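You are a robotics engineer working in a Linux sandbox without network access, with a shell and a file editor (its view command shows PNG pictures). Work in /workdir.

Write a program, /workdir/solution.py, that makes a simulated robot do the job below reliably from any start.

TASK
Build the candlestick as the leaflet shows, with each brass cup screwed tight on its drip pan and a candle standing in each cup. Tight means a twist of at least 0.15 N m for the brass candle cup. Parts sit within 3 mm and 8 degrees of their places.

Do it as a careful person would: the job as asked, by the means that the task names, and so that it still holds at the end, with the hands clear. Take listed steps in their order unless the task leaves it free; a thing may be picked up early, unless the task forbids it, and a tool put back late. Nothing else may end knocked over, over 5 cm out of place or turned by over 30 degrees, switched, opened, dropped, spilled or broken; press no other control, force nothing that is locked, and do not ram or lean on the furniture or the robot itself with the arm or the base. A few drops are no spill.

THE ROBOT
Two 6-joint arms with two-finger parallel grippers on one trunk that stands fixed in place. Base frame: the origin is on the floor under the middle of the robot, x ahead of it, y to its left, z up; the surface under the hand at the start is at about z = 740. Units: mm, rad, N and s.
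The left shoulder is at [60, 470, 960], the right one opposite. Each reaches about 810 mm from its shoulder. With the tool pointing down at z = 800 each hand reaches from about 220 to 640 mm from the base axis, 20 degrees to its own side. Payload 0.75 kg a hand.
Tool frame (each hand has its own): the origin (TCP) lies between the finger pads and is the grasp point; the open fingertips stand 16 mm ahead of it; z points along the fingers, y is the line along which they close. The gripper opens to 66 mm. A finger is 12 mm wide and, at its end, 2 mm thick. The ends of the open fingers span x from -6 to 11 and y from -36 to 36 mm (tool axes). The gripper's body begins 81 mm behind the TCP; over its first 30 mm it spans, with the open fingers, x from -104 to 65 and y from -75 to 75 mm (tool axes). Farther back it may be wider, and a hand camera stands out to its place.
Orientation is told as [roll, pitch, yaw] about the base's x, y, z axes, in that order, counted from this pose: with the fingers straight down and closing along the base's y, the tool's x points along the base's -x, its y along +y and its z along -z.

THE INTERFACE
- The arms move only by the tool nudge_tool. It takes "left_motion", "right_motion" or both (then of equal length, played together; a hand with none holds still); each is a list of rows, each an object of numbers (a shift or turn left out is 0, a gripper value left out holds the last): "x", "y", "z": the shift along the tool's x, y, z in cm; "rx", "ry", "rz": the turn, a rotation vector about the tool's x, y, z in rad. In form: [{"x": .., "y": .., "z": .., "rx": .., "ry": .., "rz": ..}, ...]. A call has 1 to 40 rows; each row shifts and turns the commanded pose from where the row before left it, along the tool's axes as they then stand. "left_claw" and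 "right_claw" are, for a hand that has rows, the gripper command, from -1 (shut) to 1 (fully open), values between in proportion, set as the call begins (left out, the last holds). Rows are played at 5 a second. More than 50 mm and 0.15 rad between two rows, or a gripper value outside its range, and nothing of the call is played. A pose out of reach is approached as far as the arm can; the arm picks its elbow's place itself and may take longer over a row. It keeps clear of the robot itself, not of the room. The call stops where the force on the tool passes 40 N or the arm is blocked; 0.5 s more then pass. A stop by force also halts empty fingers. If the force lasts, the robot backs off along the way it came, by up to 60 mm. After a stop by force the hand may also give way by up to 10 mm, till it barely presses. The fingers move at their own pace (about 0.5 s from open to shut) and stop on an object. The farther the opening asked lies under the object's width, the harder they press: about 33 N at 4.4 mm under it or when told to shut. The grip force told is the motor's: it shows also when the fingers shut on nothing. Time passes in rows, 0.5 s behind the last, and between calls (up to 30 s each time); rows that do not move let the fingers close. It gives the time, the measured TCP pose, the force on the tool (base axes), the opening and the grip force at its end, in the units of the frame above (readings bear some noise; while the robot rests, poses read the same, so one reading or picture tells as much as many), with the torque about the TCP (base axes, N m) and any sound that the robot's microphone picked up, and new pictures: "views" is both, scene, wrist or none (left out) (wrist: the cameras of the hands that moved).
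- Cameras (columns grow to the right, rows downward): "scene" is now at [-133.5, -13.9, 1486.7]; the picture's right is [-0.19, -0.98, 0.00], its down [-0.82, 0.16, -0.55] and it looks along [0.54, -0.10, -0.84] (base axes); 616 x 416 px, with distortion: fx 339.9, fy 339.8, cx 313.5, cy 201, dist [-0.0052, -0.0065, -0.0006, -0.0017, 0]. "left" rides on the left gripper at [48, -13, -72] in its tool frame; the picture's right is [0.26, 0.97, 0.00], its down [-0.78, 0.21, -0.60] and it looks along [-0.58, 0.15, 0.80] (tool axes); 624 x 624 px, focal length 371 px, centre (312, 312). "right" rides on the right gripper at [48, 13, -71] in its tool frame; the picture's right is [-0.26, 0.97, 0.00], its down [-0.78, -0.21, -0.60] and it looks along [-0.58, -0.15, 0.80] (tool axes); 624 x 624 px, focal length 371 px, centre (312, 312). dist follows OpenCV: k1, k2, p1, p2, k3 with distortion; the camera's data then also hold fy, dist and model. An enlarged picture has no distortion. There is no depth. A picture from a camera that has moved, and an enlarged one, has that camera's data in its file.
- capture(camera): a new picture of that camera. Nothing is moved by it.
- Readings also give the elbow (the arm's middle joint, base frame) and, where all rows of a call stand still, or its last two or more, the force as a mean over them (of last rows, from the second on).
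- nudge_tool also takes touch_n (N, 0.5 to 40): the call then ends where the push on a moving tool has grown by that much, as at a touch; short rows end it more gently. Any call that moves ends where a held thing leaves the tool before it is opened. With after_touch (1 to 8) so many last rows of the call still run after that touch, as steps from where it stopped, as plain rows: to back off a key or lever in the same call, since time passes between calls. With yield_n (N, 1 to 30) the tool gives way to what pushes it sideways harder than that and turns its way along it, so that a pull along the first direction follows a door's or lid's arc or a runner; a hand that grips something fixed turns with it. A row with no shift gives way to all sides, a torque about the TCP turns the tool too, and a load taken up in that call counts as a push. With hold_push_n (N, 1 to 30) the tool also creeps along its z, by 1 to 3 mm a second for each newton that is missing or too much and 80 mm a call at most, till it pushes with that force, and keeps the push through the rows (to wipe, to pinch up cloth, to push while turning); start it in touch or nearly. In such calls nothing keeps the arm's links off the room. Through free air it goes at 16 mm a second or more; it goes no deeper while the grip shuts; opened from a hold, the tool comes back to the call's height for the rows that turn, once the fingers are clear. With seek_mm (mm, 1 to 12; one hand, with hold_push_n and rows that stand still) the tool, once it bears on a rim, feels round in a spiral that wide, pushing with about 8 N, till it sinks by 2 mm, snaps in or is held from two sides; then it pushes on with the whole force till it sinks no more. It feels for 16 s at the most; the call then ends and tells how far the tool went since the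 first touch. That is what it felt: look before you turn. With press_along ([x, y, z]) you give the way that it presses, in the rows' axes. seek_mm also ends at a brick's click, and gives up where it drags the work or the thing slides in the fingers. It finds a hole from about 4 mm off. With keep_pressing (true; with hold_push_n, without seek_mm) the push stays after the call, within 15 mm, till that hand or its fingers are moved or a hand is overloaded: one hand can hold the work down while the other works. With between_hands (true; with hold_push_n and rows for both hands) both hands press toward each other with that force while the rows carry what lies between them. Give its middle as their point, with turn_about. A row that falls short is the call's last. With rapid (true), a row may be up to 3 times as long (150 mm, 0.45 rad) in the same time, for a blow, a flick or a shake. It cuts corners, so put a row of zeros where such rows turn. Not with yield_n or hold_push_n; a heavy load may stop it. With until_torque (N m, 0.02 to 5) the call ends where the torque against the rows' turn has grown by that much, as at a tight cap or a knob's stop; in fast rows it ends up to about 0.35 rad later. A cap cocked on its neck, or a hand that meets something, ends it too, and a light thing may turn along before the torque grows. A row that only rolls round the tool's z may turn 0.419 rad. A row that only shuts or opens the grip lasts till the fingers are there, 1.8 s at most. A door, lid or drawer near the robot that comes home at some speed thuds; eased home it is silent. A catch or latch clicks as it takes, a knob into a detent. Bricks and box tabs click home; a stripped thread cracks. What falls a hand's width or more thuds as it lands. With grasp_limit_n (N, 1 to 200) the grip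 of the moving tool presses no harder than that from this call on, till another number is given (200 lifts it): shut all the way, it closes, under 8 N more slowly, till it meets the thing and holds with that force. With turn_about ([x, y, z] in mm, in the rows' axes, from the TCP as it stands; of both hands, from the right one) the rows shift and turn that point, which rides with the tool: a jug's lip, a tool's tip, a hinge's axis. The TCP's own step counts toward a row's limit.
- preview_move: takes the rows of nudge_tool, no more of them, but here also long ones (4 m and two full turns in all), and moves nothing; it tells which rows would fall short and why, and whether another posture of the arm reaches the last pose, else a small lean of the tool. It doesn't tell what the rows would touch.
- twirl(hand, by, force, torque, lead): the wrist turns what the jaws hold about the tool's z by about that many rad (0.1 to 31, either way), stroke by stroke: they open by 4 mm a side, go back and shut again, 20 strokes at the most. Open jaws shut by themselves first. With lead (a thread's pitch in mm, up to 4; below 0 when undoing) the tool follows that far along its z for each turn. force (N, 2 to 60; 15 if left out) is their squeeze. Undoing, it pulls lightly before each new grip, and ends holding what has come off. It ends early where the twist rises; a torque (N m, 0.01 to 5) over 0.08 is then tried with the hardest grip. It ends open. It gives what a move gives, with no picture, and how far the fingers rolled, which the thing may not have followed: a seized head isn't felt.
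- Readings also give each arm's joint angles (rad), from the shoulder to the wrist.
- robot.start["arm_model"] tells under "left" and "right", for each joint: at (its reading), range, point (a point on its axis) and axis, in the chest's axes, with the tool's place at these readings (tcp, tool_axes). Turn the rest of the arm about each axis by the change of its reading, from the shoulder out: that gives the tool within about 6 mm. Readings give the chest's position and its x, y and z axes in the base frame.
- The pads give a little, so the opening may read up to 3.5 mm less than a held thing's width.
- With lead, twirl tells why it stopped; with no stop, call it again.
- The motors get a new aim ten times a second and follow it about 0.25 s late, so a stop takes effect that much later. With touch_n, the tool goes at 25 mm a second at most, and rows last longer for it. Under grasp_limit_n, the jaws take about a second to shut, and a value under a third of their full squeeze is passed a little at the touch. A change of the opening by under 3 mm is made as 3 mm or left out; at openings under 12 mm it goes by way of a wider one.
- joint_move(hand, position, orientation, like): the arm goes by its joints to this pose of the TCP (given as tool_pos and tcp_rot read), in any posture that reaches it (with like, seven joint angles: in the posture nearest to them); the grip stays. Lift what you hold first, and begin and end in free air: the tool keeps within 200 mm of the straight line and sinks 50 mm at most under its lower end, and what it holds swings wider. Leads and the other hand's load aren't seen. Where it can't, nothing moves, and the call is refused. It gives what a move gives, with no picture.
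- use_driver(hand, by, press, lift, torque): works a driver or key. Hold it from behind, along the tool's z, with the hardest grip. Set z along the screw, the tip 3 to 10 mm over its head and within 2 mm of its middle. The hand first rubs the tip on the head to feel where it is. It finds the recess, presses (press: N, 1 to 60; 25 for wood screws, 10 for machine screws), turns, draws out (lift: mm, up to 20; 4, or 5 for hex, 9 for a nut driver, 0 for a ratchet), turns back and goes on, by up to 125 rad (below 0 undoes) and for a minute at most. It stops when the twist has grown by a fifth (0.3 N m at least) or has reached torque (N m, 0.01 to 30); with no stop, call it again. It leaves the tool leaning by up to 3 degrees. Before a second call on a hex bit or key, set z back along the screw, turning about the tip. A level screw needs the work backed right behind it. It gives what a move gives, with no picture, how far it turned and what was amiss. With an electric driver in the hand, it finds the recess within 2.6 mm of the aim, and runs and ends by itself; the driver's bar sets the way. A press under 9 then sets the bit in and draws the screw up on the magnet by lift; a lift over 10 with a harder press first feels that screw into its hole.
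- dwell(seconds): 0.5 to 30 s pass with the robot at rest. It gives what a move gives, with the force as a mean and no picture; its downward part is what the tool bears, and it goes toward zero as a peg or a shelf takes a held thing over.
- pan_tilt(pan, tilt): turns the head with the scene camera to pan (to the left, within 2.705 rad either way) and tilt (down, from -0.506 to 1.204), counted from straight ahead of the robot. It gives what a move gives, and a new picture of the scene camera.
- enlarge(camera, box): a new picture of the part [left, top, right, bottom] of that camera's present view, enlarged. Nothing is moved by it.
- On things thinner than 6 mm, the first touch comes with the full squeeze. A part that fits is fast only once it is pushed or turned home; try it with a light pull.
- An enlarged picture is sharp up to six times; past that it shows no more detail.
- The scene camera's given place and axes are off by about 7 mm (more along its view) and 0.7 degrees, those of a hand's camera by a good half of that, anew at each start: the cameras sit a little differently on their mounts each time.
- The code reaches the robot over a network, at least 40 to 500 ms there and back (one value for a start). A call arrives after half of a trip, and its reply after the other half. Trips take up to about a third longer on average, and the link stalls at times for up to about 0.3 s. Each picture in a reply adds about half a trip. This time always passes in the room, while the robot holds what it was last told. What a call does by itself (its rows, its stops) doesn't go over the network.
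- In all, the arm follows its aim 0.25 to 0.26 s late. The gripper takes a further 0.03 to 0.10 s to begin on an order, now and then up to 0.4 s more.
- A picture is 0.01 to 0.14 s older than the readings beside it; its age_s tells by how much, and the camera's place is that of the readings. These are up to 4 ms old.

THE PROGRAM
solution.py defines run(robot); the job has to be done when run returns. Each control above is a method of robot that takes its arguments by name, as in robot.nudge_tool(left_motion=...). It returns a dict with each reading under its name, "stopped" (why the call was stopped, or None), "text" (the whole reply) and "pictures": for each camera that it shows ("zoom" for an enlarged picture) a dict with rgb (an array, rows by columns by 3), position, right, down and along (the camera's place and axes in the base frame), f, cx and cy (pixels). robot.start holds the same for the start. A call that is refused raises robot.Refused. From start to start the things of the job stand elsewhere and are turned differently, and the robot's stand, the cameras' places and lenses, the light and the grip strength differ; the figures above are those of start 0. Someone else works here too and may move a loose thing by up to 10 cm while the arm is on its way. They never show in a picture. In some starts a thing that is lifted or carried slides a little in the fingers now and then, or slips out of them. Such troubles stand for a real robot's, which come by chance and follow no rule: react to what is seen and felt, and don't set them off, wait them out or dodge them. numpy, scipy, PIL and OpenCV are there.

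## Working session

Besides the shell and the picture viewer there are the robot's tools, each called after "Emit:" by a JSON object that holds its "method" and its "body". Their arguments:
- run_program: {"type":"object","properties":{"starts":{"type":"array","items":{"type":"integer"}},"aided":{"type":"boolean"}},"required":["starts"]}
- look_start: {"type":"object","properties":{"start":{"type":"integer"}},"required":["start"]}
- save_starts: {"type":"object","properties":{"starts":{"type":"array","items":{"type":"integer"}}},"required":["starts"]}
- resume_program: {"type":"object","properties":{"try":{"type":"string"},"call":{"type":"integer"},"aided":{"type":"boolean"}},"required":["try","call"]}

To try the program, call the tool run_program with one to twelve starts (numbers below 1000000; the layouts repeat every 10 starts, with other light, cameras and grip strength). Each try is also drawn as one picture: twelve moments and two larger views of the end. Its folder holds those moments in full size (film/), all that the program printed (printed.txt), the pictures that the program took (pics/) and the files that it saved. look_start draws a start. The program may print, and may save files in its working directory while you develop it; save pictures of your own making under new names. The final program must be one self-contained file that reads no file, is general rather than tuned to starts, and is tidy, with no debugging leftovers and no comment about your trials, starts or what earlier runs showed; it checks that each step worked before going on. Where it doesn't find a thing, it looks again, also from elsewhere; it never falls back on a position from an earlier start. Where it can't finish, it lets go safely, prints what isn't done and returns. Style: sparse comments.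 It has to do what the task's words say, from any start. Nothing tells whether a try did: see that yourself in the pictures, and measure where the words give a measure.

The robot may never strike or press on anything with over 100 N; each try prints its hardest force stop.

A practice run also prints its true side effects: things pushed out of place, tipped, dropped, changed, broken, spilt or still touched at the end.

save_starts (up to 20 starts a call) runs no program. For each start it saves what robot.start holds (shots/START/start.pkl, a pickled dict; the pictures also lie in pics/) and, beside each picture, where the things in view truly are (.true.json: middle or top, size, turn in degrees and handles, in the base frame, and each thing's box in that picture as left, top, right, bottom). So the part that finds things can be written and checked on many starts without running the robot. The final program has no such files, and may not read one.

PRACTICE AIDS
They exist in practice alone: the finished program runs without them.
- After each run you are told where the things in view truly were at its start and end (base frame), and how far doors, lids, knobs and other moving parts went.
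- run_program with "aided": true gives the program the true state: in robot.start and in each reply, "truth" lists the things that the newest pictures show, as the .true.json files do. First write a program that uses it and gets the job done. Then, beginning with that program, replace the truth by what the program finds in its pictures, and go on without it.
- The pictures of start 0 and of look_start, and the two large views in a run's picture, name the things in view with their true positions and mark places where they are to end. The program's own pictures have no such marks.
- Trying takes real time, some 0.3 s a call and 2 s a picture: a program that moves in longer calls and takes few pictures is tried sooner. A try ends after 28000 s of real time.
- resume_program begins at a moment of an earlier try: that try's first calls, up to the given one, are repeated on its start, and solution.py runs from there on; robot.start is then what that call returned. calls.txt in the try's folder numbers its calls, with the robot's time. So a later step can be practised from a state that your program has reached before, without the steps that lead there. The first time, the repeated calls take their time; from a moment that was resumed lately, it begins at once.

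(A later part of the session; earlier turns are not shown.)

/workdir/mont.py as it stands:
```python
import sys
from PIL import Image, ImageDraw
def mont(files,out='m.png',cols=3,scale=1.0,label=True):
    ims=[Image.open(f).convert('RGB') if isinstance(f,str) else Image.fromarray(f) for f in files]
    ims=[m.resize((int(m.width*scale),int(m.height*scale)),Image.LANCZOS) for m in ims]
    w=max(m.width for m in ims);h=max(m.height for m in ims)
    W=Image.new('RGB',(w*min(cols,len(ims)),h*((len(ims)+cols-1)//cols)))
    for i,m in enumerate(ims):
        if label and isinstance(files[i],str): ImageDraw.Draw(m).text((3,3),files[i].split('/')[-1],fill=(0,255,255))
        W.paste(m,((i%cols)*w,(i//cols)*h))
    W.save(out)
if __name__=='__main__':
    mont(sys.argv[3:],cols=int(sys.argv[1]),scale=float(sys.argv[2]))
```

```bash
cd /workdir && ls && ls dev && cat dev/a_core.py dev/c_shapes.py
```

```text
D.pkl
G.pkl
G2.pkl
G3.pkl
dev
gm.py
gm2.py
k1.py
k2.py
m.png
m2.png
mont.py
pics
runs
shots
show.py
solution.py
start0
t1.py
t2.py
t3.py
t4.py
t5.py
t6.py
t7.py
t8.py
t9.py
tm.py
tm2.py
tm3.py
a_core.py
base0.py
c_shapes.py
d_edges.py
dbg.py
"""Builds the candlestick: foot, ball, long arm, spacer, short arm, pans, cups, candles."""
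import cv2
import numpy as np
from scipy.interpolate import CubicSpline
from scipy.spatial.transform import Rotation

TABLE = 740.0
UP = np.array([0.0, 0.0, 1.0])
HANDS = ("left", "right")


# ---------------------------------------------------------------- geometry

def rot_x(a):
    c, s = np.cos(a), np.sin(a)
    return np.array([[1, 0, 0], [0, c, -s], [0, s, c]])


def rot_y(a):
    c, s = np.cos(a), np.sin(a)
    return np.array([[c, 0, s], [0, 1, 0], [-s, 0, c]])


def rot_z(a):
    c, s = np.cos(a), np.sin(a)
    return np.array([[c, -s, 0], [s, c, 0], [0, 0, 1]])


def rot_exp(w):
    return cv2.Rodrigues(np.asarray(w, float))[0]


def rot_log(R):
    return Rotation.from_matrix(R).as_rotvec()


def frame(p=(0, 0, 0), R=None):
    T = np.eye(4)
    T[:3, 3] = p
    if R is not None:
        T[:3, :3] = R
    return T


def inv(T):
    return frame(-T[:3, :3].T @ T[:3, 3], T[:3, :3].T)


def apply(T, X):
    return np.asarray(X, float) @ T[:3, :3].T + T[:3, 3]


def twist(v):
    return frame(v[:3], rot_exp(v[3:]))


def untwist(T):
    return np.r_[T[:3, 3], rot_log(T[:3, :3])]


def shifted(T, d):
    return frame(T[:3, 3] + d, T[:3, :3])


def blend(A, B, s):
    w = rot_log(A[:3, :3].T @ B[:3, :3])
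    return frame(A[:3, 3] + s * (B[:3, 3] - A[:3, 3]), A[:3, :3] @ rot_exp(s * w))


def norm(v):
    return float(np.linalg.norm(v))


def unit(v):
    return np.asarray(v, float) / max(norm(v), 1e-9)


def wrap(a, period=2 * np.pi):
    return (a + period / 2) % period - period / 2


def heading(v):
    return float(np.arctan2(v[1], v[0]))


def flat(az):
    return np.array([np.cos(az), np.sin(az), 0.0])


# ---------------------------------------------------------------- shapes of the parts

IRON, BRASS, WAX, STEEL, BLACK, LINE, HOLE = range(7)


def ring(r, z, n=32, x=0.0, phase=0.0):
    a = phase + np.arange(n) * 2 * np.pi / n
    return np.stack([x + r * np.cos(a), r * np.sin(a), np.full(n, float(z))], 1)


def square(side, z):
    return ring(side / np.sqrt(2), z, 4, phase=np.pi / 4)


def lathe(profile, n=32, x=0.0, phase=0.0):
    return np.vstack([ring(r, z, n, x, phase) for r, z in profile])


class Shape:
    """Convex pieces (points, stuff) and inner outlines (points, stuff, piece, side they show on)."""

    def __init__(self, pieces, loops=()):
        self.V = np.vstack([p[0] for p in list(pieces) + list(loops)])
        ends = np.cumsum([0] + [len(p[0]) for p in list(pieces) + list(loops)])
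        spans = list(zip(ends[:-1], ends[1:]))
        self.pieces = [(a, b, p[1]) for (a, b), p in zip(spans, pieces)]
        self.loops = [(a, b) + tuple(p[1:]) for (a, b), p in zip(spans[len(pieces):], loops)]
        self.middle = (self.V.min(0) + self.V.max(0)) / 2
        self.radius = float(np.linalg.norm(self.V - self.middle, axis=1).max())


def stud(top, length, x=0.0):
    return lathe([(2.95, top - length), (2.95, top - 1.0), (2.05, top)], 16, x), STEEL


def spline(points, n):
    points = np.array(points, float)
    k = np.r_[0, np.cumsum(np.linalg.norm(np.diff(points, axis=0), axis=1) ** 0.5)]
    return CubicSpline(k, points, bc_type="natural")(np.linspace(0, k[-1], n))


def arm_shape(hub, reach, seat, top, path, width, thick):
    pieces = [(lathe([(12.4, 0), (12.4, hub - 1.5), (11.0, hub)]), IRON)]
    loops = [(square(10.8, hub), LINE, 0, 1)]
    line = spline(path, 13)
    along = np.gradient(line, axis=0)
    across = along[:, ::-1] * [-1, 1] / np.linalg.norm(along, axis=1)[:, None]
    for s in (1, -1):
        cuts = [[[s * q[0], y, q[1]] for q in (p + n * thick / 2, p - n * thick / 2)
                 for y in (-width / 2, width / 2)] for p, n in zip(line, across)]
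        pieces += [(np.array(a + b), IRON) for a, b in zip(cuts, cuts[1:])]
        pieces += [(lathe([(12.4, seat - 3.5), (12.4, seat)], 24, s * reach), IRON), stud(top, top - seat, s * reach)]
    return Shape(pieces, loops)
```

```bash
cd /workdir && cat dev/d_edges.py dev/dbg.py dev/base0.py
```

```text
# ---------------------------------------------------------------- pictures and edge fitting

class View:
    """A picture as brightness and yellowness, with the lens and the camera's frame."""

    def __init__(self, rgb, f, cx, cy, T):
        self.rgb, self.f, self.c, self.T = rgb, f, np.array([cx, cy]), T
        self.h, self.w = rgb.shape[:2]
        self._layers = None

    @classmethod
    def of(cls, pic):
        T = frame(pic["position"], np.stack([pic["right"], pic["down"], pic["along"]], 1))
        T[:3, :3] = Rotation.from_matrix(T[:3, :3]).as_matrix()
        return cls(np.ascontiguousarray(pic["rgb"][..., :3]), pic["f"], pic["cx"] - 0.5, pic["cy"] - 0.5, T)

    @property
    def layers(self):
        if self._layers is None:
            c = cv2.GaussianBlur(self.rgb.astype(np.float32), (0, 0), 0.7)
            self._layers = cv2.transform(c, np.float32([[0.33, 0.42, 0.25], [0.6, 0.4, -1.0]]))
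        return self._layers

    def pixel(self, P):
        return self.c + self.f * P[..., :2] / np.maximum(P[..., 2:], 5.0)

    def project(self, X):
        return self.pixel(apply(inv(self.T), X))

    def ray(self, uv):
        d = (np.asarray(uv, float) - self.c) / self.f
        return np.concatenate([d, np.ones(d.shape[:-1] + (1,))], -1) @ self.T[:3, :3].T

    def on_plane(self, uv, z):
        d = self.ray(uv)
        return self.T[:3, 3] + d * (z - self.T[2, 3]) / d[..., 2:]

    def inside(self, uv, rim=3):
        return (uv[..., 0] > rim) & (uv[..., 0] < self.w - 1 - rim) & (uv[..., 1] > rim) & (uv[..., 1] < self.h - 1 - rim)

    def sample(self, uv, image=None):
        uv = np.asarray(uv, np.float32)
        image = self.layers if image is None else image
        out = cv2.remap(image, uv.reshape(len(uv), -1, 2), None, cv2.INTER_LINEAR, borderMode=cv2.BORDER_REPLICATE)
        return out.reshape(uv.shape[:-1] + image.shape[2:])


class Outline:
    """Points on the visible edges of bodies (shape, frame in the camera); the first `count` bodies give points."""

    def __init__(self, view, bodies, count, step=5.0, margin=2.0):
        polygons, halves = [], {}
        for k, (shape, T) in enumerate(bodies):
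            P = apply(T, shape.V)
            uv = view.pixel(P)
            first = len(polygons)
            for a, b, stuff in shape.pieces:
                ok = P[a:b, 2].min() > 5 or stuff == BLACK
                hull = a + cv2.convexHull(uv[a:b].astype(np.float32), returnPoints=False)[:, 0]
                polygons.append((k, hull, uv[hull], stuff, norm(P[a:b].mean(0)), -1, ok))
            eye = inv(T)[:3, 3]
            for a, b, piece, side, half in shape.loops if k < count else ():
                middle = shape.V[a:b].mean(0)
                sight = eye - middle
                if side * sight[2] > 0.25 * norm(sight) and polygons[first + piece][6]:
                    loop = np.arange(a, b)
                    if cv2.contourArea(uv[loop].astype(np.float32), True) < 0:
                        loop = loop[::-1]
                    halves[len(polygons)] = half * (shape.V[loop] - middle) @ sight >= 0
                    polygons.append((k, loop, uv[loop], LINE, 0.0, first + piece, True))
        self.label = np.full((view.h, view.w), -1, np.int16)
        for i in sorted(range(len(polygons)), key=lambda i: -polygons[i][4]):
            if polygons[i][5] < 0 and polygons[i][6]:
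                corners = np.round(np.clip(polygons[i][2], -9000, 9000) * 8).astype(np.int32)
                cv2.fillConvexPoly(self.label, corners, i, cv2.LINE_8, 3)
        rows = []
        for i, (k, index, uv, stuff, _, host, ok) in enumerate(polygons):
            if k >= count or not ok:
                continue
            side = np.roll(uv, -1, 0) - uv
            size = np.maximum(np.hypot(*side.T), 1e-6)
            arc = np.r_[0, np.cumsum(size)]
            s = np.arange(step / 2, min(arc[-1], 4000), step)
            j = np.searchsorted(arc, s) - 1
            if i in halves:
                s, j = s[halves[i][j]], j[halves[i][j]]
            mix = (s - arc[j]) / size[j]
            rows.append(np.c_[uv[j] + side[j] * mix[:, None], side[j, 1] / size[j], -side[j, 0] / size[j],
                              index[j], np.roll(index, -1)[j], mix, np.full((len(s), 4), (k, stuff, i, host))])
        rows = np.vstack(rows) if rows else np.zeros((0, 11))
        rows = rows[view.inside(rows[:, :2], margin + 3)]
        stuffs = np.array([p[3] for p in polygons] + [-1])
        owners = np.array([p[0] for p in polygons] + [-1])

        def label_at(offset):
            at = np.round(rows[:, :2] + offset * rows[:, 2:4]).astype(int)
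            return self.label[at[:, 1], at[:, 0]]

        inner, outer, rim = label_at(-1.5), label_at(margin), label_at(0.9)
        body, stuff, piece, host = rows[:, 7:].T.astype(int)
        shown = (owners[inner] == body) & (stuffs[inner] == stuff) & (label_at(0) >= 0)
        behind = np.array([p[4] for p in polygons] + [1e9])
        dark = np.isin(stuffs, (IRON, BLACK))
        clear = lambda j: (j < 0) | ((behind[j] > behind[piece]) & (stuffs[j] != stuff) & ~(dark[j] & dark[piece]))
        keep = np.where(host < 0, shown & clear(outer) & (clear(rim) | (rim == piece)), (inner == host) & (outer == host))
        rows = rows[keep]
        self.owner = owners
        self.uv, self.normal = rows[:, :2], rows[:, 2:4]
        self.a, self.b, self.mix = rows[:, 4].astype(int), rows[:, 5].astype(int), rows[:, 6:7]
        self.body, self.stuff = rows[:, 7].astype(int), rows[:, 8].astype(int)
        self.X = np.zeros((len(rows), 3))
        for k in range(count):
            m = self.body == k
            V = bodies[k][0].V
            self.X[m] = V[self.a[m]] * (1 - self.mix[m]) + V[self.b[m]] * self.mix[m]


def edge_strength(inner, outer, stuff):
    """How well the step from the inner to the outer colour suits an edge of that stuff."""
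    level = 0.5 * (inner[..., 0] + outer[..., 0]) + 25
    light = (outer[..., 0] - inner[..., 0]) / level
    yellow = (inner[..., 1] - outer[..., 1]) / level
    stuff = stuff.reshape((-1,) + (1,) * (light.ndim - 1))
    dark = np.hypot(np.maximum(light, -0.35 * light), 0.8 * np.minimum(yellow, 0))
    gold = np.hypot(np.maximum(yellow, 0), 0.35 * light)
    return np.where((stuff == BRASS) | (stuff == WAX), gold,
                    np.where((stuff == LINE) | (stuff == STEEL), np.hypot(light, 0.7 * yellow), dark))


def best_shift(view, line, reach):
    """The shift of the whole outline, in pixels, that puts it on edges, and how well it does."""
    pick = np.unique(np.linspace(0, len(line.uv) - 1, 140).astype(int))
    stride = max(1.5, reach / 20)
    grid = np.arange(-reach, reach + 0.1, stride)
    shifts = np.stack(np.meshgrid(grid, grid), -1).reshape(-1, 2)
    shifts = shifts[np.hypot(*shifts.T) <= reach]
    at = line.uv[pick, None] + shifts
    off = line.normal[pick, None] * max(1.5, 0.8 * stride)
    strength = edge_strength(view.sample(at - off), view.sample(at + off), line.stuff[pick])
    score = (strength / (strength + 0.15) * view.inside(at)).mean(0) * (1 - 0.12 * (shifts ** 2).sum(1) / reach ** 2)
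    return shifts[np.argmax(score)], float(score.max())


def find_edges(view, line, reach):
    """For each outline point: how far along its normal the edge lies, and a weight."""
    steps = np.arange(-int(reach) - 2, int(reach) + 3)
    at = line.uv[:, None] + line.normal[:, None] * steps[:, None]
    side = line.normal[:, None, ::-1] * [-1.3, 1.3]
    strip = (view.sample(at - side) + view.sample(at) + view.sample(at + side)) / 3
    strength = edge_strength(strip[:, :-2], strip[:, 2:], line.stuff)
    slope = np.linalg.norm((strip[:, 2:] - strip[:, :-2]) * np.float32([1, 0.7]), axis=2)
    peak = (slope[:, 1:-1] >= slope[:, :-2]) & (slope[:, 1:-1] >= slope[:, 2:])
    merit = strength[:, 1:-1] / (strength[:, 1:-1] + 0.25) * peak * np.exp(-0.5 * (steps[2:-2] / (0.7 * reach)) ** 2)
    j = merit.argmax(1) + 1
    i = np.arange(len(j))
    before, here, after = slope[i, j - 1], slope[i, j], slope[i, j + 1]
    offset = steps[j + 1] + np.clip(0.5 * (before - after) / np.minimum(before - 2 * here + after, -1e-6), -0.5, 0.5)
    weight = np.clip((strength[i, j] - 0.035) / 0.12, 0, 1) * peak[i, j - 1]
    return offset, weight


def edge_rows(view, line, frames):
    """Change of each point's normal offset with a small move (shift, turn) of its body in its own axes."""
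    J = np.zeros((len(line.uv), 6))
    for k, T in enumerate(frames):
        m = line.body == k
        P = apply(T, line.X[m])
        n = line.normal[m]
        g = view.f / P[:, 2:] * np.c_[n, -(n * P[:, :2]).sum(1) / P[:, 2]] @ T[:3, :3]
        J[m] = np.c_[g, np.cross(line.X[m], g)]
    return J


class Fit:
    """Frame T of a rigid group in the camera; H and v say what the edges alone tell about a small move from it."""

    def __init__(self, T, H, v, share, count):
        self.T, self.H, self.v, self.share, self.count = T, H, v, share, count


def fit_edges(view, group, T, prior, hiding=(), search=0.0, reaches=(7, 5, 3, 2.5, 2)):
    """Fits a group [(shape, frame in the group)] whose frame in the camera is near T; prior is a 6 x 6 information matrix."""
    start = T

    def outline(T):
        return Outline(view, [(s, T @ F) for s, F in group] + list(hiding), len(group), step)

    size = max(norm(apply(F, s.middle)) * 0.3 + s.radius for s, F in group) * view.f / max(T[2, 3], 40)
    step = float(np.clip(size / 18, 2.5, 7))
    for index, reach in enumerate(((None,) if search else ()) + tuple(reaches)):
        line = outline(T)
        if len(line.uv) < 10:
            return Fit(start, np.zeros((6, 6)), np.zeros(6), 0.0, 0)
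        for k, (_, F) in enumerate(group):
            line.X[line.body == k] = apply(F, line.X[line.body == k])
        line.body[:] = 0
        J = edge_rows(view, line, [T])
        if reach is None:
            offset = line.normal @ best_shift(view, line, search)[0]
            weight, reach = np.ones(len(offset)), 1e3
        else:
            offset, weight = find_edges(view, line, reach)
        moved, move = untwist(inv(start) @ T), np.zeros(6)
        noise = max(0.6, 0.3 * min(reach, 6)) * np.sqrt(max(1.0, len(offset) / 40))
        for scale in (1.0, 0.5, 0.35, 0.35):
            w = weight / (1 + ((offset - J @ move) / (scale * reach)) ** 2) ** 2 / noise ** 2
            H, v = (J.T * w) @ J, (J.T * w) @ offset
            move = np.linalg.solve(H + prior, v - prior @ moved)
        T = T @ twist(move)
    good = (np.abs(offset - J @ move) < 1.0) & (weight > 0.3)
    return Fit(T, H, v - H @ move, float(good.mean()), int(good.sum()))


def spread(*sigmas):
    return np.diag(1 / np.array(sigmas, float) ** 2)
import pickle, json, sys
sys.path.insert(0,'/workdir')
from mont import mont
from scipy.interpolate import CubicSpline
np.set_printoptions(suppress=True,linewidth=200,precision=2)
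def draw(view,bodies,count=None,gamma=0.7,img=None,step=4,color=None):
    img=(255*(view.rgb/255.)**gamma).astype(np.uint8) if img is None else img
    line=Outline(view,bodies,len(bodies) if count is None else count,step)
    if len(line.uv):
        off,w=find_edges(view,line,2)
        for p,o,ww in zip(line.uv,off,w):
            cv2.circle(img,(int(p[0]*16),int(p[1]*16)),14,color or ((0,255,0) if abs(o)<1 and ww>0.3 else (255,0,0)),-1,cv2.LINE_AA,4)
    return img
import numpy as np, cv2, pickle, time, os
from scipy.spatial.transform import Rotation as Rot
R0=np.diag([-1.,1,-1])
def rot_of(rpy): return Rot.from_euler('xyz',rpy).as_matrix()@R0
def rpy_of(R): return Rot.from_matrix(R@R0).as_euler('xyz')
def pose(r,h): return np.array(r[h+'_tool_pos'],float),rot_of(r[h+'_tcp_rot'])
def px(p,X):
    d=np.array(X,float)-p['position']
    return np.stack([p['cx']+p['f']*(d@p['right'])/(d@p['along']),p['cy']+p['f']*(d@p['down'])/(d@p['along'])],-1)
def row(d,w=(0,0,0)): return dict(x=d[0]/10,y=d[1]/10,z=d[2]/10,rx=w[0],ry=w[1],rz=w[2])
def brief(r,h): return f"t{r['time_s']} p{r[h+'_tool_pos']} r{r[h+'_tcp_rot']} F{r[h+'_ft_force']} T{r[h+'_wrist_torque']} w{r[h+'_gripper_width']} g{r[h+'_grip_force']} {r['stopped']}"
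SH={'left':np.array([60.,470,960]),'right':np.array([60.,-470,960])}
LA,LB,LT=305.9,300.,200.
CT=np.array([[0,0,1.],[0,1,0],[-1,0,0]])
def Rx(a): c,s=np.cos(a),np.sin(a); return np.array([[1,0,0],[0,c,-s],[0,s,c]])
def Ry(a): c,s=np.cos(a),np.sin(a); return np.array([[c,0,s],[0,1,0],[-s,0,c]])
def Rz(a): c,s=np.cos(a),np.sin(a); return np.array([[c,-s,0],[s,c,0],[0,0,1]])
def fk(h,q):
    s=1 if h=='right' else -1
    A=Rz(s*q[0]); e=SH[h]+A@Ry(q[1]+0.1974-np.pi/2)@[LA,0,0]
    B=A@Ry(q[1]+q[3]-np.pi/2); w=e+B@[LB,0,0]
    R=B@Rx(s*q[4])@Ry(q[5])@Rx(s*q[6])@CT
    return w+LT*R[:,2],R
def ik(h,p,R):
    s=1 if h=='right' else -1
    w=np.array(p)-LT*R[:,2]-SH[h]; d=np.linalg.norm(w)
    if d>LA+LB-0.5: return None
    az=np.arctan2(w[1],w[0]); el=np.arcsin(w[2]/d)
    a=np.arccos((LA*LA+d*d-LB*LB)/(2*LA*d)); b=np.pi-np.arccos((LA*LA+LB*LB-d*d)/(2*LA*LB))
    q1=np.pi/2-0.1974-el-a; q3=b+0.1974
    M=(Rz(az)@Ry(q1+q3-np.pi/2)).T@R@CT.T
    return np.array([s*az,q1,0,q3,s*np.arctan2(M[1,0],-M[2,0]),np.arccos(np.clip(M[0,0],-1,1)),s*np.arctan2(M[0,1],M[0,2])])
def tool_rot(az,tilt): return Rz(az)@Ry(-tilt)@R0
class Arm:
    def __init__(s,robot,h):
        s.robot,s.h=robot,h; s.r=robot.start; s.p,s.R=pose(s.r,h)
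    def jm(s,p,R):
        s.r=s.robot.joint_move(hand=s.h,position=list(map(float,p)),orientation=list(rpy_of(R))); s.p,s.R=np.array(p,float),R
        print('jm',brief(s.r,s.h)); return s.r
    def go(s,p,R=None,step=25,still=0,claw=None,quiet=False,**kw):
        R=s.R if R is None else R; p=np.array(p,float)
        w=Rot.from_matrix(s.R.T@R).as_rotvec()
        n=int(max(1,np.ceil(np.linalg.norm(p-s.p)/step),np.ceil(np.linalg.norm(w)/0.12)))
        rows=[];Rc=s.R
        for i in range(n):
            rows.append(row(Rc.T@(p-s.p)/n,w/n)); Rc=Rc@Rot.from_rotvec(w/n).as_matrix()
        rows+=[row([0,0,0])]*still
        if claw is not None: kw[s.h+'_claw']=claw
        s.r=s.robot.nudge_tool(**{s.h+'_motion':rows},**kw); s.p,s.R=p,R
        if not quiet: print('go',p.round(1),brief(s.r,s.h))
        if s.r['stopped']: s.p,s.R=pose(s.r,s.h)
        return s.r
```

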